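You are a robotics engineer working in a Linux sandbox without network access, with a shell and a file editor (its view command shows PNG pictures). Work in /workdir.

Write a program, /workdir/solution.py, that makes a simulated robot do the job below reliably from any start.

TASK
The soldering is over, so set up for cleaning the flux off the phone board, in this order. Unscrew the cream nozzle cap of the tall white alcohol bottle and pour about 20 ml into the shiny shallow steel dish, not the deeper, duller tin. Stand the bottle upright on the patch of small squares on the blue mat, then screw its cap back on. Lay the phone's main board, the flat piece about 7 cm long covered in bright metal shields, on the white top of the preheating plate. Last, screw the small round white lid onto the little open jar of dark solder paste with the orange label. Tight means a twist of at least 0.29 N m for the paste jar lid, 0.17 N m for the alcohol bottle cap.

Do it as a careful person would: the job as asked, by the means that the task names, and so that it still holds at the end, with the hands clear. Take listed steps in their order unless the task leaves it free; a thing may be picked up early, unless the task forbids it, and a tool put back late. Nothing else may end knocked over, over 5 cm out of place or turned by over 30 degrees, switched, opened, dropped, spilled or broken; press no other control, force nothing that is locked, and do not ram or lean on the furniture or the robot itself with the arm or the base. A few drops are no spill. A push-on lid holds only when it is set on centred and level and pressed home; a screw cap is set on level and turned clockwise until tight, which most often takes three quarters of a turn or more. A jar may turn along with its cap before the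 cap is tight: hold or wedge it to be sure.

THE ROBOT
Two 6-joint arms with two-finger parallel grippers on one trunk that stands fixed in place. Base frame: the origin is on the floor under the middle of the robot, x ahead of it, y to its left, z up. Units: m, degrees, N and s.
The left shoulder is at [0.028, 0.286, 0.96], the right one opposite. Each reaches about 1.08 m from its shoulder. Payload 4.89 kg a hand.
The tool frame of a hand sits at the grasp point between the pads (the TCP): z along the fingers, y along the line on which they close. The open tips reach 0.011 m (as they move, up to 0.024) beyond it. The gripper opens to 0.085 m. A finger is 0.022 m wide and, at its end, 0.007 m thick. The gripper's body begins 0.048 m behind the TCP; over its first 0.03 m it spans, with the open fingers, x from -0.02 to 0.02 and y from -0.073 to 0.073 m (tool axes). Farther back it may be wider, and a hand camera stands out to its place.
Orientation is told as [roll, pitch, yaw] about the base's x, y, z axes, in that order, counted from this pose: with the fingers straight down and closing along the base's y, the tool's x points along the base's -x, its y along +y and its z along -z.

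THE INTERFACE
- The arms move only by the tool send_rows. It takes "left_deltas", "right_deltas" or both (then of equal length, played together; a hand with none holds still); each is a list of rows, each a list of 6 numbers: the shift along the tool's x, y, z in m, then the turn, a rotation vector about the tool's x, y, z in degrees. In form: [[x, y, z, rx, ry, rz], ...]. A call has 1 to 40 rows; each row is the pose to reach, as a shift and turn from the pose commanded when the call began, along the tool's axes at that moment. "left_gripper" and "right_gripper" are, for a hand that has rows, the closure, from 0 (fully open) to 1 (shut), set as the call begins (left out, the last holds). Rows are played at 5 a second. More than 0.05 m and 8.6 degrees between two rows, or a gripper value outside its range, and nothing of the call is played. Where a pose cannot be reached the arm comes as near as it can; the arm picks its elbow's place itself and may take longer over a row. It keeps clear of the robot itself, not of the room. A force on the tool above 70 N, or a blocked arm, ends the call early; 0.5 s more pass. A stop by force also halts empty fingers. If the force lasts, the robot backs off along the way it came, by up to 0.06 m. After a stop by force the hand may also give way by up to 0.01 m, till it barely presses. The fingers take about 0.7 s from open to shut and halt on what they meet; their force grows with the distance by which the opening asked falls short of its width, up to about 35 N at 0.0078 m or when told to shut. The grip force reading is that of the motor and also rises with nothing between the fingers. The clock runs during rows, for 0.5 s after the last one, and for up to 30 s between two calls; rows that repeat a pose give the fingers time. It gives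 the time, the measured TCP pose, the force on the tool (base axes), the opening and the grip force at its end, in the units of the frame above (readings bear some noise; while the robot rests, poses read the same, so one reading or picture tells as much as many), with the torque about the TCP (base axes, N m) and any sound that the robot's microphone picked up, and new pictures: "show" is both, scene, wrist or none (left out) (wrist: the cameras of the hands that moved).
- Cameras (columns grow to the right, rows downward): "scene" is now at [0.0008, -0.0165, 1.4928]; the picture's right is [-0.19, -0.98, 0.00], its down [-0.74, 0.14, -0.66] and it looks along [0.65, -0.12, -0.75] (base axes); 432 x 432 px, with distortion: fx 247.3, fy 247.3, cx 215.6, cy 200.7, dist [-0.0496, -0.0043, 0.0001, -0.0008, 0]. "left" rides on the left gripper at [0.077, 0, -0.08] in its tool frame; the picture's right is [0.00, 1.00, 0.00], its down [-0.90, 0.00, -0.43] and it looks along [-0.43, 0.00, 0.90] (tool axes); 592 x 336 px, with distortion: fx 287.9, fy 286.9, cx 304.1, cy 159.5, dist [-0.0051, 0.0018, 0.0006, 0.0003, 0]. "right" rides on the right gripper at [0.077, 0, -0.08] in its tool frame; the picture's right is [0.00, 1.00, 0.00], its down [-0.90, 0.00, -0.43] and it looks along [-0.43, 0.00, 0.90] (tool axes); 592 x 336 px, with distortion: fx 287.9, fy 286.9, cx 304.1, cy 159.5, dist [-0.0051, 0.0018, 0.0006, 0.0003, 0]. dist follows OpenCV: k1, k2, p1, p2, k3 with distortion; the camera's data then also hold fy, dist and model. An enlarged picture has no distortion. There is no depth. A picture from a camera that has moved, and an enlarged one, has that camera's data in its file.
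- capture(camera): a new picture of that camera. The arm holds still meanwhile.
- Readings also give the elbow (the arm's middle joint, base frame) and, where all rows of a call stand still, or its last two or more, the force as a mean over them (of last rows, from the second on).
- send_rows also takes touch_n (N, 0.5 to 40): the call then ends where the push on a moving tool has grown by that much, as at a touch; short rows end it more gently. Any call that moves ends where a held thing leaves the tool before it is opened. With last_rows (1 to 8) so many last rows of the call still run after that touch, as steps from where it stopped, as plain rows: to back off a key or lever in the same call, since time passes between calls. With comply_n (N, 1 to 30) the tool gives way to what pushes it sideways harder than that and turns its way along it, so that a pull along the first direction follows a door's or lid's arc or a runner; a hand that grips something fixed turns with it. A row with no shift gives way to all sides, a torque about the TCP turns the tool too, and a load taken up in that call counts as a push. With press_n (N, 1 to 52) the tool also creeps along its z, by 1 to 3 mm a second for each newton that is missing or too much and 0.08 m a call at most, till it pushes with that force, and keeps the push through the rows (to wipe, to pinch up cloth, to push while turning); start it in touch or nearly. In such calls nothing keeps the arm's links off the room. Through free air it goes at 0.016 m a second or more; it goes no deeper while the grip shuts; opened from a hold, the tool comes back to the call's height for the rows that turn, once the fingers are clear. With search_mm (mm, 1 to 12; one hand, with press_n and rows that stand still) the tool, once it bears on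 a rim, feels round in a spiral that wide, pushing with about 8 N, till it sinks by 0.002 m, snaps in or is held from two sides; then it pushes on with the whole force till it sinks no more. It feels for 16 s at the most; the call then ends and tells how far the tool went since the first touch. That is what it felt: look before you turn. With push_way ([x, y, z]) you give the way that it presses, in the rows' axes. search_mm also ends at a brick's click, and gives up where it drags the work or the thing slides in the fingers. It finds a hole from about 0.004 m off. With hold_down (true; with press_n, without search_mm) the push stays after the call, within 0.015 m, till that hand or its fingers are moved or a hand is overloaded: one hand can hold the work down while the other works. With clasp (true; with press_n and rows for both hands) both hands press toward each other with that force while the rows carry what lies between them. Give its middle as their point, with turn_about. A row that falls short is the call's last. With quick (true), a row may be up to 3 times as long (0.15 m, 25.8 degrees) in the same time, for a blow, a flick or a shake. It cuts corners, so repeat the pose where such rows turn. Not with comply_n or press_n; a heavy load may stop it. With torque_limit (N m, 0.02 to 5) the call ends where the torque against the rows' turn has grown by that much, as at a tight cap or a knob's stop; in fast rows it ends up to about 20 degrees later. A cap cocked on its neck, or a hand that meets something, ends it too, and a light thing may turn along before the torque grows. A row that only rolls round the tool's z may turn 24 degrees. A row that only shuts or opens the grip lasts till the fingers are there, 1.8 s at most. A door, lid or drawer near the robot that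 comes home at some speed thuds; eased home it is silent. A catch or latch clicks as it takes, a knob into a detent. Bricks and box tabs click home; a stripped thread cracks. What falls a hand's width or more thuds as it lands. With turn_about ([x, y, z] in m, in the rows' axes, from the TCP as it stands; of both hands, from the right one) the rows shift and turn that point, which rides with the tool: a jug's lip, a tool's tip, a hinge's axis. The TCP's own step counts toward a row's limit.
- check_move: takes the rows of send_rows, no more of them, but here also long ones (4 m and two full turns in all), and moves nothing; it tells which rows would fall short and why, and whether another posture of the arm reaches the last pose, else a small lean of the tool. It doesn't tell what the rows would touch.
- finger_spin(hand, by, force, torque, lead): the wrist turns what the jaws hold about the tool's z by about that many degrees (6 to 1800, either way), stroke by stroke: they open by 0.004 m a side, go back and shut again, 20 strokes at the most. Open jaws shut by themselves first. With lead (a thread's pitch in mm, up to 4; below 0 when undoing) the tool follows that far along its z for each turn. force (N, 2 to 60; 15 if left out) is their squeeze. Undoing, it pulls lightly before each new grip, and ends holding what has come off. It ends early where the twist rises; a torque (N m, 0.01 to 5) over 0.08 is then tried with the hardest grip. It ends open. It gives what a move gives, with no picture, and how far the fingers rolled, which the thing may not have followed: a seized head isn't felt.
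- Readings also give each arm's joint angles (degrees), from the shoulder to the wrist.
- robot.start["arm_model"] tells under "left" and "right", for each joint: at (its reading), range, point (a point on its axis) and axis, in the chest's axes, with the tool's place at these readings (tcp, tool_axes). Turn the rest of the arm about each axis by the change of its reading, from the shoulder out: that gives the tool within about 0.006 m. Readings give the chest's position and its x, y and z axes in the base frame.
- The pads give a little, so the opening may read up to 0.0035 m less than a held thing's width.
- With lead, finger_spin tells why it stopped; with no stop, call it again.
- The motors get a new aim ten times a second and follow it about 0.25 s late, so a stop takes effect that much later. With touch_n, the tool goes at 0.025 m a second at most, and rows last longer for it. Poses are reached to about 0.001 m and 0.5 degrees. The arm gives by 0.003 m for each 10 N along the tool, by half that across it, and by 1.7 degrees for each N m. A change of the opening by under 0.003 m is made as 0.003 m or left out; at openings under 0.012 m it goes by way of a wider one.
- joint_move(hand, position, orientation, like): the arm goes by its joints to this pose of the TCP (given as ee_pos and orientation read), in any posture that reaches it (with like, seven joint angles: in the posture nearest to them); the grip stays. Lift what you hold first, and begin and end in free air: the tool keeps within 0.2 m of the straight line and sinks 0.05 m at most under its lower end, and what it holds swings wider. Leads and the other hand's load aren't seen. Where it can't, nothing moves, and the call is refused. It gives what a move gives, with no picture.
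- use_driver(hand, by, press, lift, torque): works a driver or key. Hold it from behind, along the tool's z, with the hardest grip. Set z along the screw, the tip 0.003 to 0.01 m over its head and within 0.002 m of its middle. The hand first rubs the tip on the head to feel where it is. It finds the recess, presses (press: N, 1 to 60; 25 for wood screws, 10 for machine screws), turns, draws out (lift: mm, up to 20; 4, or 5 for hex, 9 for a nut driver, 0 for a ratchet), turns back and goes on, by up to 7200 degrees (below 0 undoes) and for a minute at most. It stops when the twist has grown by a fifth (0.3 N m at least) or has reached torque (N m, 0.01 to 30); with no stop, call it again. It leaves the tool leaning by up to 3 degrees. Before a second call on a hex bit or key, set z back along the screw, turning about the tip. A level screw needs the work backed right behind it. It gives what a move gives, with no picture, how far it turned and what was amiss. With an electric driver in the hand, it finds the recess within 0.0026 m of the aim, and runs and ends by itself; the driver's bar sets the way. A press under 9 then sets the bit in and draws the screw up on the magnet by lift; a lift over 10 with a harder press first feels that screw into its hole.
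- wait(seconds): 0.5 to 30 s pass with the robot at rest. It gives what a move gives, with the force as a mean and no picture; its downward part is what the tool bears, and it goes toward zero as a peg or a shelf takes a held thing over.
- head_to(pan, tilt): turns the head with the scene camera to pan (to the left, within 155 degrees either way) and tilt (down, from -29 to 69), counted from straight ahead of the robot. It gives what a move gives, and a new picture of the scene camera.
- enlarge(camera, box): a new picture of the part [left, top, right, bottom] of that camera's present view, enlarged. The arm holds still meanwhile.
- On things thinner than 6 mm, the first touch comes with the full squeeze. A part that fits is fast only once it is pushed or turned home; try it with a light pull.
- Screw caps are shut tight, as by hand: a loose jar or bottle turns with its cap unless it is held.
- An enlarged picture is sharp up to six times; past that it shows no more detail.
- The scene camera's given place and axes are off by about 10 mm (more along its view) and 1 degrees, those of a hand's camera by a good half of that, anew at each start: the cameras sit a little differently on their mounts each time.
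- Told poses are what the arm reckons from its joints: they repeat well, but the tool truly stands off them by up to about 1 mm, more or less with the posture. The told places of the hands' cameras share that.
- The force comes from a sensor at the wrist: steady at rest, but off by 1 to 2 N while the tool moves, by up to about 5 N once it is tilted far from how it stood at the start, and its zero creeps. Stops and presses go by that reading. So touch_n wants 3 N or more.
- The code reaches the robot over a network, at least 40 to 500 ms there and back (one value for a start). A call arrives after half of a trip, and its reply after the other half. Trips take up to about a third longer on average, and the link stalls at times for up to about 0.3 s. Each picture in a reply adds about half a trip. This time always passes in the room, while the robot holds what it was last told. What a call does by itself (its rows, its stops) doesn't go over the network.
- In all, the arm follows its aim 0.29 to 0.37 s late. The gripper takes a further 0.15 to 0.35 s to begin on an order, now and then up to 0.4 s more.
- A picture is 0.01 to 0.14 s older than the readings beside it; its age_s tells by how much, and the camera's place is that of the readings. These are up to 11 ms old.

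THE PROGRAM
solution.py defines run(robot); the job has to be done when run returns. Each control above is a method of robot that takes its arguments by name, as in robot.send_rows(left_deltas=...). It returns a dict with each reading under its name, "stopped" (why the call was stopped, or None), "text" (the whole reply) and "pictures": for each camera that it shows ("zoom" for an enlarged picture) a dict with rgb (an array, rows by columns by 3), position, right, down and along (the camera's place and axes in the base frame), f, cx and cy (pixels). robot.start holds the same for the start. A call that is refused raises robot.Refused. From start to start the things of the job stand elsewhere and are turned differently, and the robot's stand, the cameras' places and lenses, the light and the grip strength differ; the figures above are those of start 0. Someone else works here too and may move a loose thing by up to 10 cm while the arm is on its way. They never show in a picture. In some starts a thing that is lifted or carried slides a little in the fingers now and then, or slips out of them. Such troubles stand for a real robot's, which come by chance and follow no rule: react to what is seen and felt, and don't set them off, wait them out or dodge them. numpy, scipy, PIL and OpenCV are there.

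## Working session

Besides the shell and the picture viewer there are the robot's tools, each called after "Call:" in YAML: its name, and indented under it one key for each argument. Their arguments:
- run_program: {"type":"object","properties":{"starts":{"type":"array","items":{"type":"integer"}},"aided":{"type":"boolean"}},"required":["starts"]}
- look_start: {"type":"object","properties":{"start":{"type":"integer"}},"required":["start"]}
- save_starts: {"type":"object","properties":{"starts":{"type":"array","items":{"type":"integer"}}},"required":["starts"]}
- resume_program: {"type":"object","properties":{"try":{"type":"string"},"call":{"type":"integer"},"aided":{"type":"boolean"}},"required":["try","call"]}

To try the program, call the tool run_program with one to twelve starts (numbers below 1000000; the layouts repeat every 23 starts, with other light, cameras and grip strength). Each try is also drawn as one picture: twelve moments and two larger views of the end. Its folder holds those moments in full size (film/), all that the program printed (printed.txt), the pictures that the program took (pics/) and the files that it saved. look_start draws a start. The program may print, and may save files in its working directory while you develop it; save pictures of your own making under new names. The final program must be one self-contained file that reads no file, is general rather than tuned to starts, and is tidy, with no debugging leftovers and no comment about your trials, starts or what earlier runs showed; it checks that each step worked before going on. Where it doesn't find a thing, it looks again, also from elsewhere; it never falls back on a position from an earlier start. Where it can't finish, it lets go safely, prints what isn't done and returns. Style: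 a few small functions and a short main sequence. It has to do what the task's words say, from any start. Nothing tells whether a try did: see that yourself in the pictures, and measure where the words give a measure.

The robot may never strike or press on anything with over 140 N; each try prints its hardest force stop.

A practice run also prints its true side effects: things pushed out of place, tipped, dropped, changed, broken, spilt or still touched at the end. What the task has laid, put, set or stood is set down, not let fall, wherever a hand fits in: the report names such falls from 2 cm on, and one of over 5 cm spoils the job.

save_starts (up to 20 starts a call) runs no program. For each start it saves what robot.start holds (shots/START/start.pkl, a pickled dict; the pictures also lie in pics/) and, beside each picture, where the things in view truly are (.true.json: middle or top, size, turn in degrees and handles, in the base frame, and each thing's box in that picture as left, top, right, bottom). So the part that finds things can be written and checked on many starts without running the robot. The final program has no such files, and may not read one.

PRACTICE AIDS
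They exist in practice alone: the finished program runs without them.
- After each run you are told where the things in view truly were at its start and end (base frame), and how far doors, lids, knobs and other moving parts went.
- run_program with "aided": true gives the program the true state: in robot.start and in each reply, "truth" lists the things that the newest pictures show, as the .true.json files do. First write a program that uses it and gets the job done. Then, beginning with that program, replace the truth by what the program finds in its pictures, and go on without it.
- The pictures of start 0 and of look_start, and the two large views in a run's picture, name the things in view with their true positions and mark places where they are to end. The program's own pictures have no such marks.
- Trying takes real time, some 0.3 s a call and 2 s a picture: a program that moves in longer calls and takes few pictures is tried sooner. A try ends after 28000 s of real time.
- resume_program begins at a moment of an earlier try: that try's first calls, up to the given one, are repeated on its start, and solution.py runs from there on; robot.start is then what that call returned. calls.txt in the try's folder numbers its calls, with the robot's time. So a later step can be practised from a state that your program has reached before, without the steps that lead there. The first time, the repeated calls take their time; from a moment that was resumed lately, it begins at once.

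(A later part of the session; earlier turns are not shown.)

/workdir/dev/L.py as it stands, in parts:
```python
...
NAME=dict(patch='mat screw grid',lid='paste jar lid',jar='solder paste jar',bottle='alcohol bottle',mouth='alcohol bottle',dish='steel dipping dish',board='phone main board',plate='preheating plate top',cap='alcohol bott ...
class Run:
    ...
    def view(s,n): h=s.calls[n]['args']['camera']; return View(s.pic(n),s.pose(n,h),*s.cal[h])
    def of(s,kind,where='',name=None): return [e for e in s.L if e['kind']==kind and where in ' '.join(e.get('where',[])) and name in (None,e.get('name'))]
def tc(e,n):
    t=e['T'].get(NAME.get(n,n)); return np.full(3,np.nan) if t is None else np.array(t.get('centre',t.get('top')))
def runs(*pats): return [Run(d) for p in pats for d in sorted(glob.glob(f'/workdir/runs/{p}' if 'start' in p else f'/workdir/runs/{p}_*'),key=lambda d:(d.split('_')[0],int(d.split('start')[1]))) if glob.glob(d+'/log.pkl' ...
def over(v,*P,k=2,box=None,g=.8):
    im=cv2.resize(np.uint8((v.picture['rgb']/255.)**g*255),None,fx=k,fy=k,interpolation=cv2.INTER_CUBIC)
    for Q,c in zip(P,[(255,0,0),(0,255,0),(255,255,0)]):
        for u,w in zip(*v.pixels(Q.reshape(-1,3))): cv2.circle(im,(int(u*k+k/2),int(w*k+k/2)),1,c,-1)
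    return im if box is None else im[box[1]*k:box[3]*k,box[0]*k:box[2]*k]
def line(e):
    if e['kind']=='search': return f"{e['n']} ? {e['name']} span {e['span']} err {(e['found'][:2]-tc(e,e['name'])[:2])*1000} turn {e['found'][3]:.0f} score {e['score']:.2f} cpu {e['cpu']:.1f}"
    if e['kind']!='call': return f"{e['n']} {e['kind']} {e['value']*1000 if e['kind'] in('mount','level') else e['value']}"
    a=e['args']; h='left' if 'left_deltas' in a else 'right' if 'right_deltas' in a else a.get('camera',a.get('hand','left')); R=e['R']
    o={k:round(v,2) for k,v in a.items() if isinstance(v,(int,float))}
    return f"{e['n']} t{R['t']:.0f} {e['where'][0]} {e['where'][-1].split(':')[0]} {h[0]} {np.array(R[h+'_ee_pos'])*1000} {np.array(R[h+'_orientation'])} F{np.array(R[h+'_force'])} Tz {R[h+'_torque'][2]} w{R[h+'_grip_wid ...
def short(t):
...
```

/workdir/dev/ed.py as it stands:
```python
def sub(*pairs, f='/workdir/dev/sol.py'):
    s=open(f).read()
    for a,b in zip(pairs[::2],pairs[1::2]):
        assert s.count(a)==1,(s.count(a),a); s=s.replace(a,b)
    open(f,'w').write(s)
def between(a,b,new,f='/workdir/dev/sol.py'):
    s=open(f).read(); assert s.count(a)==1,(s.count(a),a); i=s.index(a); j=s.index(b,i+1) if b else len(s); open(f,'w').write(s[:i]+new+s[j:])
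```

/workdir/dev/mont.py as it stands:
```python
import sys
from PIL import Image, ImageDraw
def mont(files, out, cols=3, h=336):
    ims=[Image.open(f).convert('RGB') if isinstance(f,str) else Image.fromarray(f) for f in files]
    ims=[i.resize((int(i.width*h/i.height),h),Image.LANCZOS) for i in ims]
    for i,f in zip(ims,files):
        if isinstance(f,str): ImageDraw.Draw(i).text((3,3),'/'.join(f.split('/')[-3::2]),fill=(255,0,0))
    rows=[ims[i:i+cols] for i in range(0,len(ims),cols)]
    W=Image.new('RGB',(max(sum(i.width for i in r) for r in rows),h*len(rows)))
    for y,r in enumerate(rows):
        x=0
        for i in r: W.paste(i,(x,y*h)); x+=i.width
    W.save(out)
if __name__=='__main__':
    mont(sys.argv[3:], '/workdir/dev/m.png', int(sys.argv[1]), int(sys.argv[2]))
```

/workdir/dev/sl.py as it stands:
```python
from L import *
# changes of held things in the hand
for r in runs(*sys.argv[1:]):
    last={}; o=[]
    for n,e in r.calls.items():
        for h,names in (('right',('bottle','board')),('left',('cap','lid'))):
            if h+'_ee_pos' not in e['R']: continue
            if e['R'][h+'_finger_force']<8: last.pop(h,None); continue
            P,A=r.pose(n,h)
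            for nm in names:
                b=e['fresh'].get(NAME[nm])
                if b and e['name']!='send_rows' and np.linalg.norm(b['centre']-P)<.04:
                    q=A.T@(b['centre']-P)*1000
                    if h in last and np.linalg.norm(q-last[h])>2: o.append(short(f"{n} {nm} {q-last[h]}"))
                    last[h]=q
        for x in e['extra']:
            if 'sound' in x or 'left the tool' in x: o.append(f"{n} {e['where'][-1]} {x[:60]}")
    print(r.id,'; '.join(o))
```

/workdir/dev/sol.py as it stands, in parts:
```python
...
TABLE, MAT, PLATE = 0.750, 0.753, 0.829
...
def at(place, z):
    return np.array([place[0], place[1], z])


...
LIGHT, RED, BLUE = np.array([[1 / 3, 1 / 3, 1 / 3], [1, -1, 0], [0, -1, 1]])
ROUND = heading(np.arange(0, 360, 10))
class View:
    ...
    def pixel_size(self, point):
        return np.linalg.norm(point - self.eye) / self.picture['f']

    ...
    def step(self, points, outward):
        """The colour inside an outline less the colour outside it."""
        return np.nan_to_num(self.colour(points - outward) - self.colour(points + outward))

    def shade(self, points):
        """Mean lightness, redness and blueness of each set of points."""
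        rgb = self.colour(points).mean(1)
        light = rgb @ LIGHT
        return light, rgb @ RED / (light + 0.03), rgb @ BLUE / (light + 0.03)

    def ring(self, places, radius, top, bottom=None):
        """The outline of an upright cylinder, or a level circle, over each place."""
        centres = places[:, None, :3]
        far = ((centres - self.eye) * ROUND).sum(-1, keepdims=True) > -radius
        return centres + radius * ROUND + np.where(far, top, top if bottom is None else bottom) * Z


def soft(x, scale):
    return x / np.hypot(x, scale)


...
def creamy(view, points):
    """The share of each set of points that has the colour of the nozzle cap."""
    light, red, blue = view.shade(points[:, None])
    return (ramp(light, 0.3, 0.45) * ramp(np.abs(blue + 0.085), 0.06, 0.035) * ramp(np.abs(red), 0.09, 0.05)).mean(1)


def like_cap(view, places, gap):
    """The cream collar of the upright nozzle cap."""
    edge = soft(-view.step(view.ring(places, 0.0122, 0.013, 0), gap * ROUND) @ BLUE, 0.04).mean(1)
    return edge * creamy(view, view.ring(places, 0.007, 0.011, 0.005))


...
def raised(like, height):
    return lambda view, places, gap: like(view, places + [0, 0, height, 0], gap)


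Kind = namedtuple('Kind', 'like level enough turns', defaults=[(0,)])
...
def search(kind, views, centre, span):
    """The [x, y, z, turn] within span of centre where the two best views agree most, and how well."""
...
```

```bash
cd /workdir/dev; python sl.py 032; python L.py 032_start118 128 152 bottle; python L.py 032_start94 s | tail -42
```

```text
032_start94 88 play:340 stopped in row 15 (left hand): the held thing left the tool;
032_start110 98 cap [-1.8 -0.7 -3.]; 144 cap [0.3 0.4 -2.9]
032_start115 133 cap [-1. 0.9 -2.7]
032_start116 
032_start117 
032_start118 137 bottle [-4.1 -0.2 -4.5]; 137 cap [0. -0.5 -2.4]
032_start118
128 t206 persist:42 look l [541.5 271.7 834.9] [ 0.3 65.9 113.8] F[-0.4 1.9 1.1] Tz 0.0 w24.1/32.2 
       bottle [624.  19. 818.] -2.0 92
128 ? dish span 0.008 err [1. -0.4] turn 0 score 0.82 cpu 0.0
128 level 12.70000000000002
129 t209 persist:42 r [623.9 23.3 828.4] [ 0.1 -28.9 -91.6] F[0.6 -0.8 -0.5] Tz -0.05 w38.0/32.9 
130 t209 persist:42 look l [541.5 271.7 834.9] [ 0.3 65.9 113.8] F[-0.1 2. 1.2] Tz -0.05 w24.1/32.6 
       bottle [624.  20. 820.] -3.0 95
130 ? dish span 0.008 err [1.3 -0.4] turn 0 score 0.84 cpu 0.0
130 level 14.700000000000026
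131 t213 persist:42 r [623.9 23.3 829.4] [-0.2 -30. -91.4] F[0.4 -0.9 -0.3] Tz -0.05 w38.0/32.8 
132 t213 persist:42 look l [541.5 271.7 834.9] [ 0.3 65.9 113.8] F[-0.3 1.4 1.] Tz 0.0 w24.1/33.0 
       bottle [624.  20. 821.] -3.0 96
132 ? dish span 0.008 err [1.2 -0.4] turn 0 score 0.85 cpu 0.0
132 level 15.70000000000003
133 t218 persist:42 r [624.9 55. 853.5] [ 0. 66.2 -91.5] F[0.6 -0.7 0.4] Tz 0.04 w37.6/32.8 
134 t219 persist:42 l [541.6 272.6 949.6] [ 0.4 65.9 113.9] F[0.3 1.2 0.2] Tz -0.09 w24.1/32.9 
135 t226 persist:42 l [548.7 222.5 980.] [ 0.1 -0.4 -90.2] F[-0.3 0.5 0.5] Tz 0.02 w24.1/32.8 
136 t227 persist:42 l [548.3 222.1 979.6] [ 0.1 -0.3 -90.1] F[0.1 0.2 0.7] Tz 0.03 w24.1/32.5 
137 t227 persist:42 look l [548.3 222.1 979.6] [ 0.1 -0.3 -90.1] F[0.1 0.2 0.7] Tz 0.03 w24.1/32.5 
       bottle [625.  58. 849.] 11.0 5
138 t227 persist:42 look l [548.3 222.1 979.6] [ 0.1 -0.3 -90.1] F[0.1 0.2 0.7] Tz 0.03 w24.1/32.5 
       bottle [625.  58. 849.] 11.0 5
138 ? jar span 0.012 err [-2. 1.2] turn 0 score 0.86 cpu 0.0
139 t227 persist:42 look l [548.3 222.1 979.6] [ 0.1 -0.3 -90.1] F[0.1 0.2 0.7] Tz 0.03 w24.1/32.5 
       bottle [625.  58. 849.] 11.0 5
139 ? lid span 0.012 err [-1.9 0.6] turn 0 score 0.72 cpu 0.0
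140 t228 persist:42 l [548.6 292.2 979.4] [ 0.1 -0.3 -90.1] F[-0.1 -0.2 0.7] Tz -0.01 w24.1/33.0 
141 t228 persist:42 look r [625. 55.2 853.3] [ 0. 66.2 -91.4] F[0.9 0. 1.] Tz 0.07 w37.6/33.3 
       bottle [625.  58. 849.] 11.0 5
141 ? mouth span 0.012 err [-616.2 -53.6] turn 0 score 0.27 cpu 0.0
141 ? mouth span 0.012 err [-615. -65.2] turn 0 score 0.25 cpu 0.0
141 ? mouth span 0.012 err [-629.1 -58.5] turn 0 score 0.83 cpu 0.0
141 ? mouth span 0.012 err [-627.1 -58.5] turn 0 score 0.81 cpu 0.0
141 ? mouth span 0.012 err [-626. -58.5] turn 0 score 0.55 cpu 0.0
141 ? mouth span 0.012 err [-624.8 -58.6] turn 0 score 0.46 cpu 0.0
141 ? mouth span 0.012 err [-619.6 -58.9] turn 0 score 0.38 cpu 0.0
141 ? mouth span 0.012 err [-621.9 -58.9] turn 0 score 0.32 cpu 0.0
141 ? mouth span 0.012 err [-620. -60.] turn 0 score 0.28 cpu 0.0
141 ? mouth span 0.012 err [-612.8 -58.8] turn 0 score 0.34 cpu 0.0
141 ? mouth span 0.012 err [-610.6 -58.6] turn 0 score 0.30 cpu 0.0
141 ? mouth span 0.012 err [-614.9 -61.2] turn 0 score 0.27 cpu 0.0
141 ? mouth span 0.012 err [-613.6 -61.1] turn 0 score 0.25 cpu 0.0
141 ? mouth span 0.012 err [-612.9 -59.6] turn 0 score 0.26 cpu 0.0
141 ? mouth span 0.012 err [-618.5 -58.6] turn 0 score 0.22 cpu 0.0
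141 ? mouth span 0.012 err [-609.6 -58.5] turn 0 score 0.32 cpu 0.0
141 ? mouth span 0.012 err [-608. -58.9] turn 0 score 0.27 cpu 0.0
141 ? mouth span 0.012 err [-620.8 -48.7] turn 0 score 0.19 cpu 0.0
141 ? mouth span 0.012 err [-619.2 -48.3] turn 0 score 0.20 cpu 0.0
141 ? mouth span 0.012 err [-617.5 -47.9] turn 0 score 0.20 cpu 0.0
142 t230 persist:42 r [588.3 157.8 852.8] [-0.4 66. -85.3] F[0.3 -0.1 0.7] Tz 0.0 w37.6/32.4 
143 t231 persist:42 r [588.4 157.4 851.6] [-0.5 66. -85.3] F[0.6 0.3 0.9] Tz 0.03 w37.6/33.0 
144 t231 persist:42 look r [588.4 157.4 851.6] [-0.5 66. -85.3] F[0.6 0.3 0.9] Tz 0.03 w37.6/33.0 
       bottle [588. 160. 847.] 18.0 5
144 ? mouth span 0.012 err [-573.7 -152.4] turn 0 score 0.21 cpu 0.0
144 ? mouth span 0.012 err [-582.5 -154.3] turn 0 score 0.22 cpu 0.0
144 ? mouth span 0.012 err [-592.1 -160.5] turn 0 score 0.86 cpu 0.0
144 ? mouth span 0.012 err [-590.2 -160.5] turn 0 score 0.81 cpu 0.0
144 ? mouth span 0.012 err [-588.8 -160.7] turn 0 score 0.51 cpu 0.0
144 ? mouth span 0.012 err [-585.1 -161.] turn 0 score 0.40 cpu 0.0
144 ? mouth span 0.012 err [-582.8 -161.2] turn 0 score 0.34 cpu 0.0
144 ? mouth span 0.012 err [-584.9 -160.5] turn 0 score 0.33 cpu 0.0
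144 ? mouth span 0.012 err [-578.1 -160.8] turn 0 score 0.41 cpu 0.0
144 ? mouth span 0.012 err [-575.8 -161.] turn 0 score 0.39 cpu 0.0
144 ? mouth span 0.012 err [-573.6 -161.2] turn 0 score 0.35 cpu 0.0
144 ? mouth span 0.012 err [-578.9 -161.3] turn 0 score 0.25 cpu 0.0
144 ? mouth span 0.012 err [-576.7 -163.] turn 0 score 0.26 cpu 0.0
144 ? mouth span 0.012 err [-575.7 -160.2] turn 0 score 0.22 cpu 0.0
144 ? mouth span 0.012 err [-573.9 -162.7] turn 0 score 0.25 cpu 0.0
144 ? mouth span 0.012 err [-572.4 -162.9] turn 0 score 0.24 cpu 0.0
144 ? mouth span 0.012 err [-570.6 -163.4] turn 0 score 0.22 cpu 0.0
144 ? mouth span 0.012 err [-577.8 -167.4] turn 0 score 0.18 cpu 0.0
144 ? mouth span 0.012 err [-582.2 -150.2] turn 0 score 0.18 cpu 0.0
144 ? mouth span 0.012 err [-580.5 -149.8] turn 0 score 0.18 cpu 0.0
145 t234 persist:42 r [588.3 157.4 817.] [-0.4 66. -85.3] F[0.5 0.1 0.7] Tz 0.02 w37.6/33.1 {tn: 5} 
146 t236 persist:42 r [588.5 157.6 811.3] [-0.4 66. -85.2] F[0.6 0.3 2.1] Tz 0.02 w37.6/32.4 {tn: 4} STOP 9 (righ
147 t237 persist:42 l [548.5 291.9 980.3] [ 0. 0. -90.1] F[0.1 -0.2 0.9] Tz 0.01 w24.1/32.7 
148 t238 persist:42 r [588.5 157.6 811.3] [-0.4 66. -85.3] F[0.1 0.1 1.] Tz -0.02 w46.9/0.2 {right: 0.46} 
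149 t240 persist:42 r [590.4 146.2 808.9] [-0.4 66. -85.3] F[0.3 0.1 1.3] Tz 0.0 w46.9/0.0 
150 t241 persist:42 r [590.3 146.2 809.4] [ 0.9 66.1 -84.] F[-0.3 0.3 1.9] Tz -0.05 w38.0/33.0 {right: 0.69} 
151 t241 persist:42 look r [590.3 146.2 809.4] [ 0.9 66.1 -84.] F[-0.3 0.3 1.9] Tz -0.05 w38.0/33.0 
       bottle [588. 165. 806.] 18.0 0
151 ? mouth span 0.01 err [ 1.5 -11.9] turn 0 score 0.33 cpu 0.0
152 t242 let_go:976 r [590.3 146.1 809.4] [ 0.9 66.2 -84.] F[0.7 0.7 1.9] Tz 0.01 w38.0/33.1 {tn: 4} STOP 4 (righ
39 ? bottle span 0.2 err [1.5 1.9] turn 0 score 0.87 cpu 0.5
39 ? dish span 0.2 err [1.9 1.2] turn 0 score 0.81 cpu 0.7
39 ? board span 0.2 err [1.9 2.6] turn 175 score 0.82 cpu 11.5
39 ? plate span 0.2 err [3.3 3.2] turn 0 score 0.75 cpu 0.6
44 ? bottle span 0.012 err [1.3 1.4] turn 0 score 0.83 cpu 0.0
46 ? bottle span 0.008 err [0.4 1.7] turn 0 score 0.76 cpu 0.0
48 ? bottle span 0.008 err [0.1 1.8] turn 0 score 0.76 cpu 0.0
54 ? bottle span 0.012 err [-0.2 -0.1] turn 0 score 0.80 cpu 0.0
56 ? bottle span 0.008 err [ 0.2 -0.1] turn 0 score 0.73 cpu 0.0
58 ? bottle span 0.008 err [ 0.6 -0.4] turn 0 score 0.60 cpu 0.0
87 ? mouth span 0.006 err [0.1 1.3] turn 0 score 0.93 cpu 0.0
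106 ? fallen cap span 0.2 err [ 52.6 300.3] turn 45 score 0.22 cpu 5.1
106 ? cap span 0.2 err [-0.4 -1.8] turn 0 score 0.34 cpu 0.4
118 ? fallen cap span 0.2 err [ 51.7 300.8] turn 39 score 0.24 cpu 5.0
118 ? cap span 0.2 err [ 57.6 308.2] turn 0 score 0.36 cpu 0.4
130 ? fallen cap span 0.2 err [-2.6 -7.3] turn 42 score 0.20 cpu 5.0
130 ? cap span 0.2 err [ 1.2 -3.1] turn 0 score 0.61 cpu 0.4
134 ? cap span 0.012 err [-0.3 -1.6] turn 0 score 0.54 cpu 0.0
134 ? cap span 0.13 err [-0.3 -1.7] turn 0 score 0.54 cpu 0.0
147 ? cap span 0.2 err [ 0.5 -2.6] turn 0 score 0.63 cpu 0.3
149 ? cap span 0.008 err [ 0.9 -0.5] turn 0 score 0.46 cpu 0.0
151 ? cap span 0.008 err [ 1.  -0.1] turn 0 score 0.28 cpu 0.0
155 ? cap span 0.012 err [ 0.9 -1.4] turn 0 score 0.58 cpu 0.0
155 ? cap span 0.13 err [ 1.  -1.3] turn 0 score 0.58 cpu 0.0
168 ? cap span 0.2 err [ 0.5 -3. ] turn 0 score 0.63 cpu 0.4
170 ? cap span 0.008 err [ 1.1 -0.7] turn 0 score 0.46 cpu 0.0
172 ? cap span 0.008 err [ 0.7 -0.2] turn 0 score 0.24 cpu 0.0
176 ? cap span 0.012 err [ 0.8 -1.3] turn 0 score 0.54 cpu 0.0
176 ? cap span 0.13 err [ 0.8 -1.3] turn 0 score 0.54 cpu 0.1
189 ? cap span 0.2 err [ 0.6 -3. ] turn 0 score 0.65 cpu 0.4
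191 ? cap span 0.008 err [ 0.8 -0.4] turn 0 score 0.47 cpu 0.0
193 ? cap span 0.008 err [ 0.8 -0.4] turn 0 score 0.29 cpu 0.0
197 ? cap span 0.012 err [ 0.8 -1.4] turn 0 score 0.54 cpu 0.0
197 ? cap span 0.13 err [ 0.8 -1.4] turn 0 score 0.54 cpu 0.0
210 ? cap span 0.2 err [ 0.7 -3.2] turn 0 score 0.64 cpu 0.4
212 ? cap span 0.008 err [ 0.8 -0.8] turn 0 score 0.51 cpu 0.0
214 ? cap span 0.008 err [ 0.9 -0.2] turn 0 score 0.28 cpu 0.0
218 ? cap span 0.012 err [ 0.7 -1.4] turn 0 score 0.47 cpu 0.0
218 ? cap span 0.13 err [ 0.7 -1.4] turn 0 score 0.47 cpu 0.0
231 ? cap span 0.2 err [ 0.5 -2.9] turn 0 score 0.65 cpu 0.4
233 ? cap span 0.008 err [ 0.8 -0.6] turn 0 score 0.47 cpu 0.0
235 ? cap span 0.008 err [ 1.1 -0.5] turn 0 score 0.24 cpu 0.0
```

View /workdir/runs/032_start94/film.png

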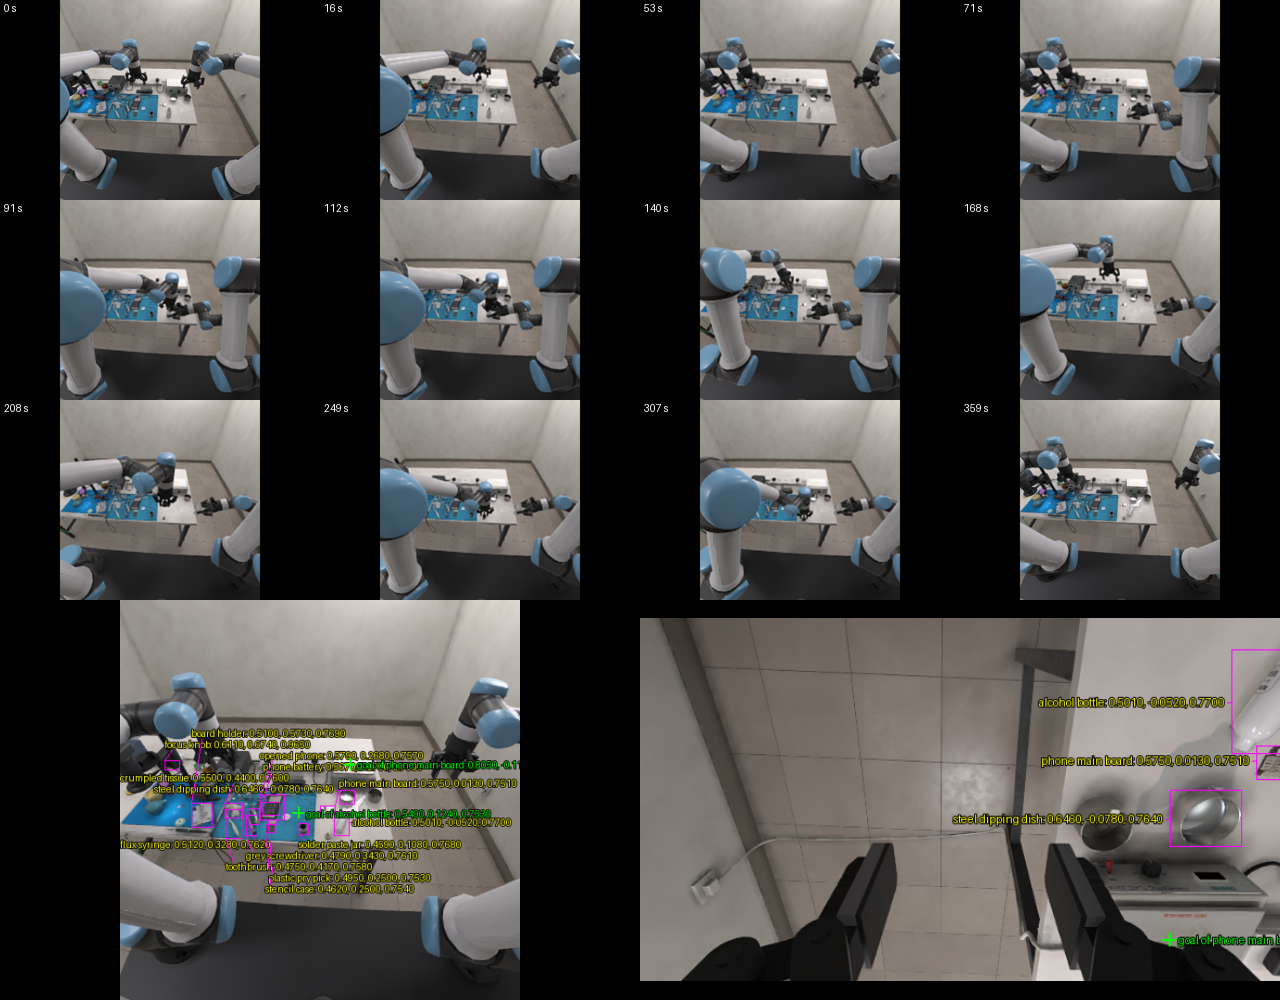

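```bash
cd /workdir/dev; sed -i "s/{e\['where'\]\[0\]} {e\['where'\]\[-1\]/{[w for w in e['where'] if 'persist' not in w][0]} {e['where'][-1]/" L.py; python L.py 032_start94 84 94 cap; python L.py 032_start94 233 242 cap bottle; python - <<'E'
from L import *
r=runs('032_start94')[0]
ims=[over(r.view(n),k=1) for n in (130,134,149,151)]
r=runs('032_start118')[0]
ims+=[over(r.view(n),k=1) for n in (87,144)] if r.calls[87]['name']=='capture' else [over(r.view(n),k=1) for n in (151,144)]
Image.fromarray(np.vstack([np.hstack(ims[i:i+2]) for i in (0,2,4)])).save('m.png')
E
```

```text
032_start94
84 t134 unscrew_cap:586 l [452.6 -32.1 970.2] [-0.1 -0.2 -45.8] F[0.2 -0.6 -0.1] Tz -0.04 w24.5/38.7 
85 t136 unscrew_cap:586 l [454.4 87.6 970.2] [-0.1 -0.3 -45.8] F[0.5 -0.7 -0.5] Tz -0.02 w24.5/38.8 
86 t137 unscrew_cap:586 l [454.4 87.6 970.2] [-0.1 -0.3 -45.8] F[0.4 -0.7 -0.7] Tz -0.01 w24.5/38.9 
87 t137 unscrew_cap:587 look r [453.1 -38. 806.4] [-0.2 66.2 -90.7] F[-1.8 -0.8 -1.9] Tz -0.32 w38.8/38.3 
       cap [453.  88. 966.] 75.0 0
87 ? mouth span 0.006 err [0.1 1.3] turn 0 score 0.93 cpu 0.0
88 t140 pour:688 l [562.7 116.1 969.4] [0.2 41.7 43.8] F[0. -1.1 -1.5] Tz -0.07 w12.3/0.0 STOP 15 (lef
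89 t141 pour:688 r [453.1 -38. 806.4] [-0.2 66.2 -90.7] F[-1.9 -1.2 -2.] Tz -0.36 w38.8/38.8 
90 t143 pour:687 l [562.8 116.2 969.5] [0. 41.7 43.8] F[0. -1. -1.7] Tz -0.07 w84.7/0.0 {left: 0.0} 
91 t146 pour:687 l [519.9 380.6 1040.5] [-0.2 0.1 -0.1] F[0.4 -0.2 -0.2] Tz -0.02 w84.7/0.1 
92 t147 pour:687 r [453. -38.3 870.2] [-0.3 66.1 -90.8] F[-1.3 -0.9 -2.7] Tz -0.28 w38.8/38.8 
93 t150 pour:687 r [453.4 -252.4 870.5] [ 0.1 65.9 -90.7] F[-1.6 -0.5 -2.8] Tz -0.33 w38.8/38.5 
94 t150 pour:687 r [453.6 -252.1 870.3] [ 0.1 65.9 -90.7] F[-1.8 -1. -2.8] Tz -0.35 w38.8/38.7 
032_start94
233 t332 pour:687 look l [434.9 2.7 820.6] [0. 0.1 0.] F[0.6 -0.4 0.2] Tz 0.0 w36.7/0.1 
       cap [434.   6. 770.] 160.0 0
       bottle [ 453. -246.  867.] 75.0 0
233 ? cap span 0.008 err [0.8 -0.6] turn 0 score 0.47 cpu 0.0
234 t334 pour:687 l [435.2 5.6 777.8] [0. 0.1 0.] F[0.4 -0.7 -0.1] Tz -0.01 w36.7/0.1 {tn: 10} 
235 t334 pour:687 look l [435.2 5.6 777.8] [0. 0.1 0.] F[0.4 -0.7 -0.1] Tz -0.01 w36.7/0.1 
       cap [434.   6. 770.] 160.0 0
       bottle [ 453. -246.  867.] 75.0 0
235 ? cap span 0.008 err [1.1 -0.5] turn 0 score 0.24 cpu 0.0
236 t336 let_go:976 r [453.8 -252.2 864.9] [ 0. 65.9 -90.7] F[-1.6 -1.1 -2.4] Tz -0.29 w38.8/38.4 {tn: 4} 
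237 t337 let_go:976 r [453.8 -252.5 905.1] [ 0.1 65.8 -90.7] F[-1.2 -1. -2.] Tz -0.27 w38.8/38.5 
238 t339 let_go:976 r [453.6 -252.4 950.3] [ 0. 65.8 -90.7] F[-1.6 -1.1 -3.1] Tz -0.32 w38.8/38.7 
239 t341 let_go:976 r [453.4 -41.9 951.1] [-0.4 65.9 -90.6] F[-0.9 -16.1 0.8] Tz -0.01 w38.8/39.0 
240 t342 let_go:976 r [453.4 -41.7 951.1] [-0.3 65.9 -90.5] F[-1.4 -16.2 0.9] Tz -0.02 w38.8/39.2 
241 t343 let_go:976 r [453.3 -41.2 950.] [-0.6 66. -90.8] F[-1.8 -1.9 -2.8] Tz -0.34 w38.8/39.0 {tn: 5} STOP 3 (righ
242 t344 let_go:976 l [434.9 7.9 777.3] [-3.2 0. -0.1] F[0.4 12.3 -2.1] Tz -0.09 w36.7/0.0 
```

View /workdir/dev/m.png

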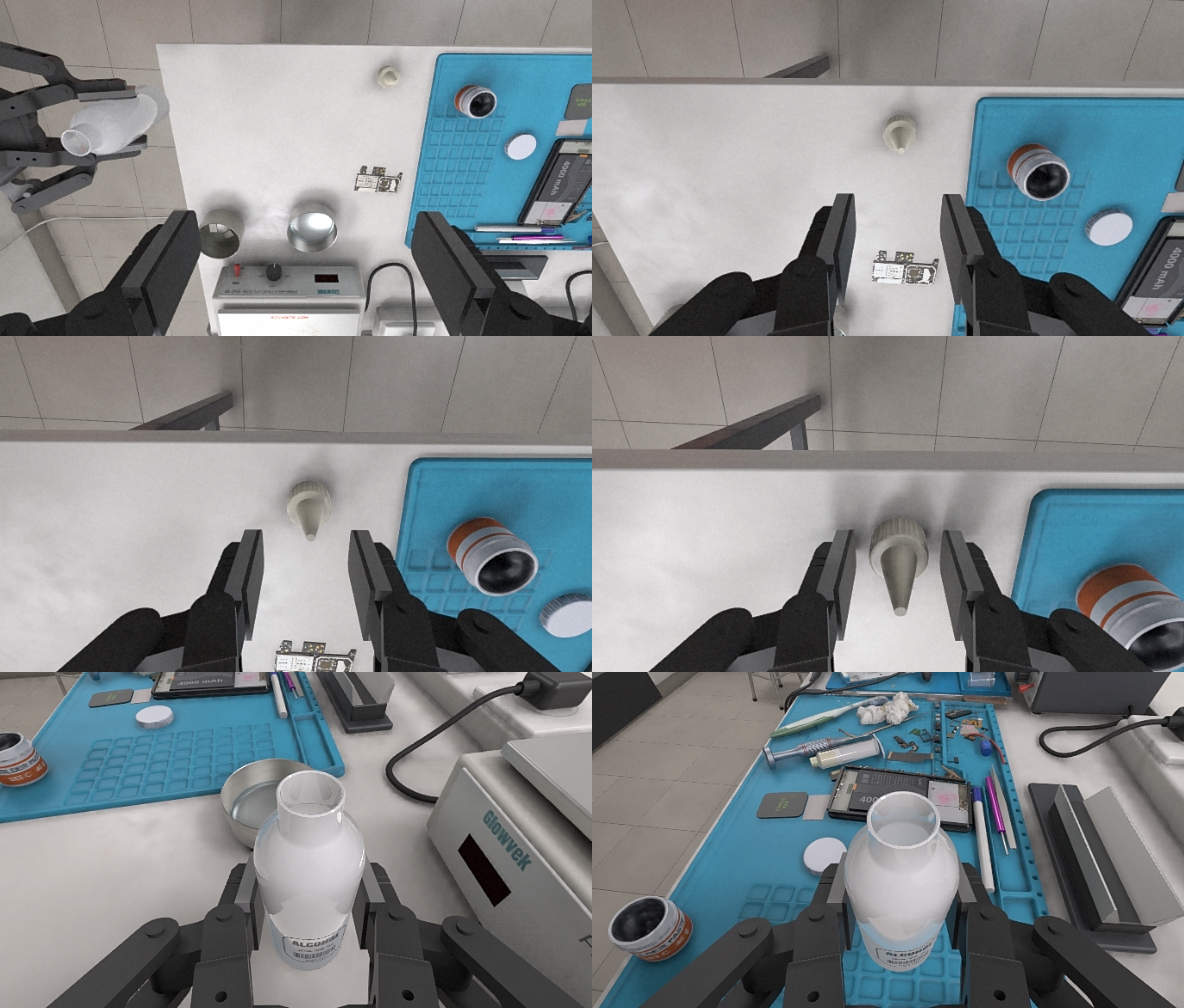

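```bash
cd /workdir/dev; python - <<'E'
from L import *
r=runs('032_start94')[0]
for n in (127,130,134,149,151,170,172):
    if r.calls[n]['name']!='capture': continue
    v=r.view(n); p=np.array([[.4348,.0058,.75,0]]); gap=max(.0005,1.2*v.pixel_size(p[0,:3]))
    edge=soft(-v.step(v.ring(p,0.0122,0.013,0),gap*ROUND)@BLUE,0.04).mean(1)
    P=v.ring(p,0.007,0.011,0.005); l,rd,b=v.shade(P[:,None])
    print(n,'edge %.2f creamy %.2f'%(edge[0],creamy(v,P)[0]),'light',np.percentile(l,[5,50,95]).round(2).tolist(),'red',np.percentile(rd,[5,50,95]).round(3).tolist(),'blue',np.percentile(b,[5,50,95]).round(3).tolist())
print('tilts in stand_bottle')
o=[]
for r in runs('027','028','029','030','032'):
    c=[e for e in r.of('call','stand_bottle') if e['name']=='capture' and NAME['bottle'] in e['fresh']]
    if c: o.append((r.id[1:3]+r.id[9:],max(e['fresh'][NAME['bottle']].get('tilt') or 0 for e in c)))
print(o)
E
```

```text
127 edge 0.40 creamy 1.00 light [0.56, 0.63, 0.78] red [0.01, 0.021, 0.035] blue [-0.095, -0.081, -0.053]
130 edge 0.43 creamy 1.00 light [0.7, 0.79, 1.01] red [0.009, 0.016, 0.027] blue [-0.097, -0.075, -0.066]
134 edge 0.44 creamy 1.00 light [0.56, 0.67, 0.79] red [0.008, 0.018, 0.026] blue [-0.097, -0.077, -0.06]
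149 edge 0.44 creamy 1.00 light [0.49, 0.63, 0.75] red [0.009, 0.016, 0.029] blue [-0.105, -0.079, -0.062]
151 edge 0.37 creamy 0.75 light [0.3, 0.51, 0.64] red [0.011, 0.023, 0.031] blue [-0.113, -0.084, -0.051]
170 edge 0.44 creamy 1.00 light [0.49, 0.62, 0.73] red [0.009, 0.016, 0.032] blue [-0.102, -0.082, -0.062]
172 edge 0.36 creamy 0.66 light [0.25, 0.46, 0.59] red [0.004, 0.021, 0.034] blue [-0.109, -0.088, -0.05]
tilts in stand_bottle
[('275', 0), ('277', 0), ('2710', 1), ('2711', 0), ('2713', 0), ('2714', 0), ('2715', 0), ('2869', 0), ('2870', 1), ('2872', 3), ('2873', 0), ('2875', 1), ('2881', 0), ('2883', 1), ('2885', 0), ('2886', 1), ('2888', 0), ('2889', 0), ('2891', 1), ('3081', 0), ('3085', 2), ('3089', 1), ('3094', 0), ('3097', 0), ('3099', 0), ('30100', 5), ('30101', 0), ('30102', 2), ('30113', 0), ('30114', 0), ('32110', 1), ('32115', 1), ('32116', 0), ('32117', 0), ('32118', 5)]
```

```bash
cd /workdir/dev; cat fc.py; nproc; cat > cp.py <<'E'
from L import *
from multiprocessing import Pool
def tint(view,P): return view.shade(P[:,None])[2]
def v0(view,places,gap): return like_cap(view,places,gap)
def v1(view,places,gap):
    ring=view.ring(places,0.0122,0.013,0)
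    edge=soft(np.nan_to_num(tint(view,ring+gap*ROUND)-tint(view,ring-gap*ROUND)),0.04).mean(1)
    return edge*creamy(view,view.ring(places,0.007,0.011,0.005))
def v2(view,places,gap):
    ring=view.ring(places,0.0122,0.013,0); gap=max(gap,.001)
    edge=soft(np.nan_to_num(tint(view,ring+gap*ROUND)-tint(view,ring-gap*ROUND)),0.04).mean(1)
    return edge*creamy(view,view.ring(places,0.007,0.011,0.009))
def v3(view,places,gap):
    ring=view.ring(places,0.0122,0.013,0); gap=max(gap,.001)
    edge=soft(np.nan_to_num(tint(view,ring+gap*ROUND)-tint(view,ring-gap*ROUND)),0.025).mean(1)
    return edge*creamy(view,view.ring(places,0.007,0.011,0.009))
V=[v0,v1,v2,v3]
def one(d):
    r=Run(d); out=[]
    for e in r.of('search'):
        if e['name'] not in('bottle','cap'): continue
        views=[r.view(n) for n,_ in e['views']]; t=tc(e,e['name'])
        row=[]
        for f in V:
            k=Kind(raised(f,.095) if e['name']=='bottle' else f,0,0)
            p,s=search(k,views,e['centre'],e['span']); row.append((s,np.hypot(*(p[:2]-t[:2]))*1000))
        hand=r.calls[e['views'][0][0]]['args']['camera']; z=e['views'][0][1][0][2]
        out.append((r.id,e['name'],hand,round(z,2) if len(views)==1 else 9,[w for w in e['where'] if 'persist' not in w][0].split(':')[0],row))
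    # false alarms on the bench level in the survey views
    for e in r.of('search','survey'):
        if e['name'] in('lid','dish'):
            views=[r.view(n) for n,_ in e['views']]
            out.append((r.id,'false',e['name'],9,'',[(search(Kind(f,0,0),views,at(e['centre'],MAT),.2)[1],0) for f in V]))
    return out
if __name__=='__main__':
    R=sum(Pool(6).map(one,[r.d for r in runs('028','030','032')]),[])
    G={}
    for i,*k,row in R: G.setdefault(tuple(k),[]).append(row)
    for k in sorted(G):
        a=np.array(G[k]); print(k,len(a),' | '.join('%.2f %.2f %.2f e%.1f/%.1f'%(a[:,j,0].min(),np.median(a[:,j,0]),a[:,j,0].max(),np.median(a[:,j,1]),a[:,j,1].max()) for j in range(len(V))))
E
OMP_NUM_THREADS=1 python cp.py
```

```text
from L import *
import os
def data():
    if os.path.exists('fc.pkl'): return pickle.load(open('fc.pkl','rb'))
    r=runs('031_start110')[0]; r.cal=runs('030_start110')[0].cal; V=[]
    for n,f in zip([k for k,e in r.calls.items() if e['name']=='capture'],sorted(glob.glob(r.d+'/pics/*.png'))[-5:-1]):
        p=json.load(open(f[:-4]+'.json')); p['rgb']=np.array(Image.open(f).convert('RGB')); V.append(View(p,r.pose(n,'left'),*r.cal['left']))
    N=[(r.id,tc(r.L[-1],'patch'),[r.view(e['n']) for e in r.of('call','survey') if e['name']=='capture'],tc(r.of('call','survey')[-1],'bottle')) for r in runs('030')]
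    pickle.dump((V,N),open('fc.pkl','wb')); return V,N
2
('bottle', 'left', np.float64(0.87), 'open_bottle') 24 0.44 0.53 0.62 e0.6/1.3 | 0.58 0.67 0.73 e0.7/1.9 | 0.60 0.68 0.75 e0.7/1.4 | 0.66 0.74 0.81 e0.5/2.3
('bottle', 'left', np.float64(0.87), 'unscrew_cap') 6 0.45 0.54 0.60 e0.6/1.3 | 0.59 0.67 0.71 e0.9/1.6 | 0.62 0.69 0.72 e0.7/1.5 | 0.69 0.75 0.78 e0.9/1.4
('bottle', 'left', np.float64(0.91), 'open_bottle') 5 0.65 0.70 0.72 e0.4/0.6 | 0.63 0.75 0.76 e1.2/1.7 | 0.63 0.75 0.76 e1.2/1.7 | 0.73 0.83 0.85 e1.2/1.8
('bottle', 'left', np.float64(0.91), 'unscrew_cap') 2 0.71 0.72 0.73 e0.2/0.3 | 0.76 0.76 0.76 e0.7/0.8 | 0.76 0.76 0.76 e0.7/0.8 | 0.85 0.85 0.85 e0.6/0.8
('bottle', 'left', np.float64(0.92), 'open_bottle') 19 0.60 0.71 0.74 e0.7/1.6 | 0.49 0.73 0.76 e1.1/2.0 | 0.49 0.73 0.76 e1.1/2.0 | 0.57 0.82 0.85 e1.2/2.4
('bottle', 'left', np.float64(0.92), 'unscrew_cap') 4 0.60 0.70 0.71 e0.8/1.5 | 0.51 0.72 0.76 e1.5/2.4 | 0.51 0.72 0.76 e1.5/2.4 | 0.60 0.82 0.83 e1.6/2.4
('bottle', 'left', np.float64(0.97), 'open_bottle') 24 0.71 0.77 0.82 e0.9/2.2 | 0.76 0.80 0.85 e1.3/2.6 | 0.76 0.80 0.85 e1.3/2.6 | 0.87 0.89 0.93 e1.4/2.7
('bottle', 'left', np.float64(0.97), 'unscrew_cap') 6 0.72 0.78 0.80 e1.1/1.3 | 0.77 0.81 0.85 e1.2/1.8 | 0.77 0.81 0.85 e1.2/1.8 | 0.86 0.90 0.93 e1.0/1.9
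('bottle', 'right', np.float64(0.81), 'open_bottle') 24 0.61 0.76 0.79 e1.0/2.1 | 0.66 0.78 0.82 e1.1/2.2 | 0.70 0.80 0.83 e1.2/1.9 | 0.75 0.84 0.87 e1.2/2.1
('bottle', 'right', np.float64(0.81), 'take_bottle') 6 0.67 0.71 0.79 e1.2/1.8 | 0.71 0.74 0.81 e1.1/2.0 | 0.73 0.77 0.82 e1.3/1.9 | 0.79 0.82 0.85 e1.3/2.2
('bottle', 'right', np.float64(0.84), 'cap_bottle') 24 0.63 0.72 0.78 e1.7/3.2 | 0.64 0.75 0.81 e1.9/3.3 | 0.64 0.76 0.81 e1.9/3.4 | 0.72 0.81 0.85 e2.1/3.5
('bottle', 'right', np.float64(0.84), 'open_bottle') 24 0.57 0.76 0.81 e1.5/2.6 | 0.56 0.78 0.83 e1.8/3.1 | 0.58 0.79 0.83 e1.8/3.1 | 0.67 0.82 0.87 e1.9/3.2
('bottle', 'right', np.float64(0.84), 'take_bottle') 6 0.66 0.76 0.78 e1.2/3.3 | 0.67 0.79 0.80 e1.8/3.3 | 0.68 0.79 0.81 e1.8/3.5 | 0.74 0.84 0.85 e1.9/3.5
('bottle', 'right', np.float64(0.92), 'open_bottle') 24 0.67 0.73 0.86 e1.5/4.0 | 0.72 0.78 0.88 e1.7/4.5 | 0.72 0.78 0.88 e1.7/4.5 | 0.79 0.84 0.92 e1.7/4.6
('bottle', 'right', np.float64(0.92), 'take_bottle') 6 0.68 0.73 0.83 e1.2/3.2 | 0.72 0.76 0.86 e1.9/3.6 | 0.72 0.76 0.86 e1.9/3.6 | 0.79 0.84 0.90 e2.0/3.9
('bottle', 'right', 9, 'look_round') 30 0.71 0.82 0.90 e1.4/3.6 | 0.72 0.86 0.93 e1.5/4.3 | 0.72 0.86 0.93 e1.5/4.3 | 0.82 0.94 0.97 e1.4/4.5
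('cap', 'left', np.float64(0.78), 'pour') 5 0.24 0.28 0.29 e1.0/1.2 | 0.39 0.42 0.43 e0.9/1.1 | 0.44 0.47 0.50 e1.0/1.3 | 0.50 0.54 0.57 e1.0/1.5
('cap', 'left', np.float64(0.82), 'pour') 5 0.46 0.47 0.51 e1.0/1.3 | 0.63 0.63 0.64 e1.1/1.2 | 0.72 0.72 0.72 e1.1/1.2 | 0.82 0.83 0.84 e1.1/1.4
('cap', 'left', np.float64(0.88), 'pour') 10 0.47 0.54 0.58 e1.6/1.7 | 0.65 0.67 0.69 e1.6/1.7 | 0.68 0.70 0.71 e1.6/1.6 | 0.82 0.84 0.85 e1.6/1.7
('cap', 'left', 9, 'pour') 8 0.34 0.63 0.65 e3.1/313.5 | 0.45 0.72 0.74 e3.1/314.7 | 0.50 0.72 0.74 e3.1/312.4 | 0.54 0.86 0.87 e3.1/312.7
('false', 'dish', 9, '') 30 0.14 0.39 0.48 e0.0/0.0 | 0.17 0.48 0.57 e0.0/0.0 | 0.19 0.48 0.57 e0.0/0.0 | 0.27 0.57 0.67 e0.0/0.0
('false', 'lid', 9, '') 30 0.13 0.37 0.47 e0.0/0.0 | 0.15 0.48 0.63 e0.0/0.0 | 0.15 0.50 0.66 e0.0/0.0 | 0.19 0.58 0.70 e0.0/0.0
```

```bash
cd /workdir/dev; python - <<'E'
from ed import *
between("def v1(","def one(",'''def v1(view,places,gap):
    edge = soft(-view.step(view.ring(places, 0.0122, 0.013, 0), gap * ROUND) @ BLUE, 0.04).mean(1)
    return edge*creamy(view,view.ring(places,0.007,0.011))
def v2(view,places,gap):
    gap=max(gap,.001)
    edge = soft(-view.step(view.ring(places, 0.0122, 0.013, 0), gap * ROUND) @ BLUE, 0.02).mean(1)
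    return edge*creamy(view,view.ring(places,0.007,0.011))
def v3(view,places,gap):
    gap=max(gap,.001)
    edge = soft(-view.step(view.ring(places, 0.0122, 0.013, 0), gap * ROUND) @ BLUE, 0.02).mean(1)
    return edge*creamy(view,view.ring(places,0.007,0.011))*creamy(view,view.ring(places,0.001,0.032))
V=[v0,v1,v2,v3]
''',f='cp.py')
sub("out.append((r.id,'false'","p,s=search(Kind(V[-1],0,0),views,at(e['centre'],MAT),.2); s>.45 and print(r.id,(p[:2]-tc(e,'patch')[:2])*1000,round(s,2))\n            out.append((r.id,'false'","[w for w in e['where'] if 'persist' not in w][0].split(':')[0]","''","round(z,2) if","float(round(z+.003,2)) if","Pool(6)","Pool(2)",f='cp.py')
E
OMP_NUM_THREADS=1 python cp.py
```

```text
028_start69 [ -79.3 -221.2] 0.51
028_start70 [-60.2 187.5] 0.45
028_start70 [ -37.  -253.6] 0.54
028_start72 [ 139.8 -195.7] 0.5
028_start72 [ 146.1 -185.7] 0.48
028_start73 [  71.  -184.8] 0.53
028_start73 [  74.9 -184.4] 0.56
030_start81 [ -99.2 -165.9] 0.49
030_start81 [ -97.5 -159.6] 0.57
030_start85 [  27.  -160.1] 0.52
030_start85 [  21.4 -159.5] 0.54
030_start89 [-39.7 -89.8] 0.59
030_start89 [-40.4 -81.3] 0.64
030_start94 [ -97.6 -172.2] 0.51
030_start94 [ -88.  -158.8] 0.51
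030_start113 [ -57.6 -350.8] 0.5
030_start114 [-62.8 188.5] 0.47
030_start114 [ -90.1 -334.2] 0.47
032_start117 [ -94.5 -171.6] 0.56
032_start117 [ -90.  -161.1] 0.61
032_start118 [ 148.6 -194.8] 0.46
032_start118 [ 140.6 -188.4] 0.46
('bottle', 'left', 0.87, '') 30 0.44 0.54 0.62 e0.6/1.3 | 0.42 0.53 0.62 e0.6/1.2 | 0.58 0.69 0.78 e0.6/1.3 | 0.58 0.69 0.78 e0.6/1.3
('bottle', 'left', 0.92, '') 30 0.60 0.71 0.74 e0.6/1.6 | 0.60 0.71 0.74 e0.6/1.6 | 0.74 0.85 0.87 e0.7/1.9 | 0.74 0.85 0.87 e0.7/1.9
('bottle', 'left', 0.97, '') 30 0.71 0.77 0.82 e1.0/2.2 | 0.71 0.77 0.82 e1.0/2.2 | 0.88 0.92 0.94 e1.0/2.4 | 0.88 0.92 0.94 e1.0/2.4
('bottle', 'right', 0.81, '') 30 0.61 0.75 0.79 e1.0/2.1 | 0.61 0.75 0.79 e1.0/2.1 | 0.75 0.83 0.88 e1.2/2.0 | 0.75 0.83 0.88 e1.2/2.0
('bottle', 'right', 0.84, '') 30 0.57 0.76 0.81 e1.4/3.3 | 0.57 0.76 0.81 e1.4/3.3 | 0.73 0.84 0.87 e1.6/3.4 | 0.73 0.84 0.87 e1.6/3.4
('bottle', 'right', 0.85, '') 24 0.63 0.72 0.78 e1.7/3.2 | 0.63 0.72 0.78 e1.7/3.2 | 0.75 0.82 0.85 e1.8/3.7 | 0.75 0.82 0.85 e1.8/3.7
('bottle', 'right', 0.92, '') 30 0.67 0.73 0.86 e1.5/4.0 | 0.67 0.73 0.86 e1.5/4.0 | 0.79 0.85 0.93 e1.7/4.4 | 0.79 0.85 0.93 e1.7/4.4
('bottle', 'right', 9, '') 30 0.71 0.82 0.90 e1.4/3.6 | 0.71 0.82 0.90 e1.3/3.6 | 0.85 0.94 0.97 e1.3/3.8 | 0.85 0.94 0.97 e1.3/3.8
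('cap', 'left', 0.78, '') 5 0.24 0.28 0.29 e1.0/1.2 | 0.19 0.25 0.27 e0.9/1.0 | 0.38 0.49 0.52 e1.5/1.8 | 0.22 0.39 0.43 e1.0/1.1
('cap', 'left', 0.82, '') 5 0.46 0.47 0.51 e1.0/1.3 | 0.46 0.47 0.51 e1.0/1.3 | 0.76 0.77 0.80 e1.1/1.4 | 0.72 0.77 0.80 e1.2/1.4
('cap', 'left', 0.88, '') 10 0.47 0.54 0.58 e1.6/1.7 | 0.47 0.54 0.58 e1.6/1.7 | 0.74 0.80 0.83 e1.7/1.8 | 0.74 0.80 0.83 e1.7/1.8
('cap', 'left', 9, '') 8 0.34 0.63 0.65 e3.1/313.5 | 0.40 0.63 0.65 e3.2/309.6 | 0.51 0.85 0.86 e3.2/309.5 | 0.43 0.85 0.86 e3.1/3.4
('false', 'dish', 9, '') 30 0.14 0.39 0.48 e0.0/0.0 | 0.14 0.39 0.48 e0.0/0.0 | 0.24 0.51 0.64 e0.0/0.0 | 0.17 0.51 0.64 e0.0/0.0
('false', 'lid', 9, '') 30 0.13 0.37 0.47 e0.0/0.0 | 0.13 0.42 0.52 e0.0/0.0 | 0.17 0.55 0.66 e0.0/0.0 | 0.13 0.48 0.60 e0.0/0.0
```

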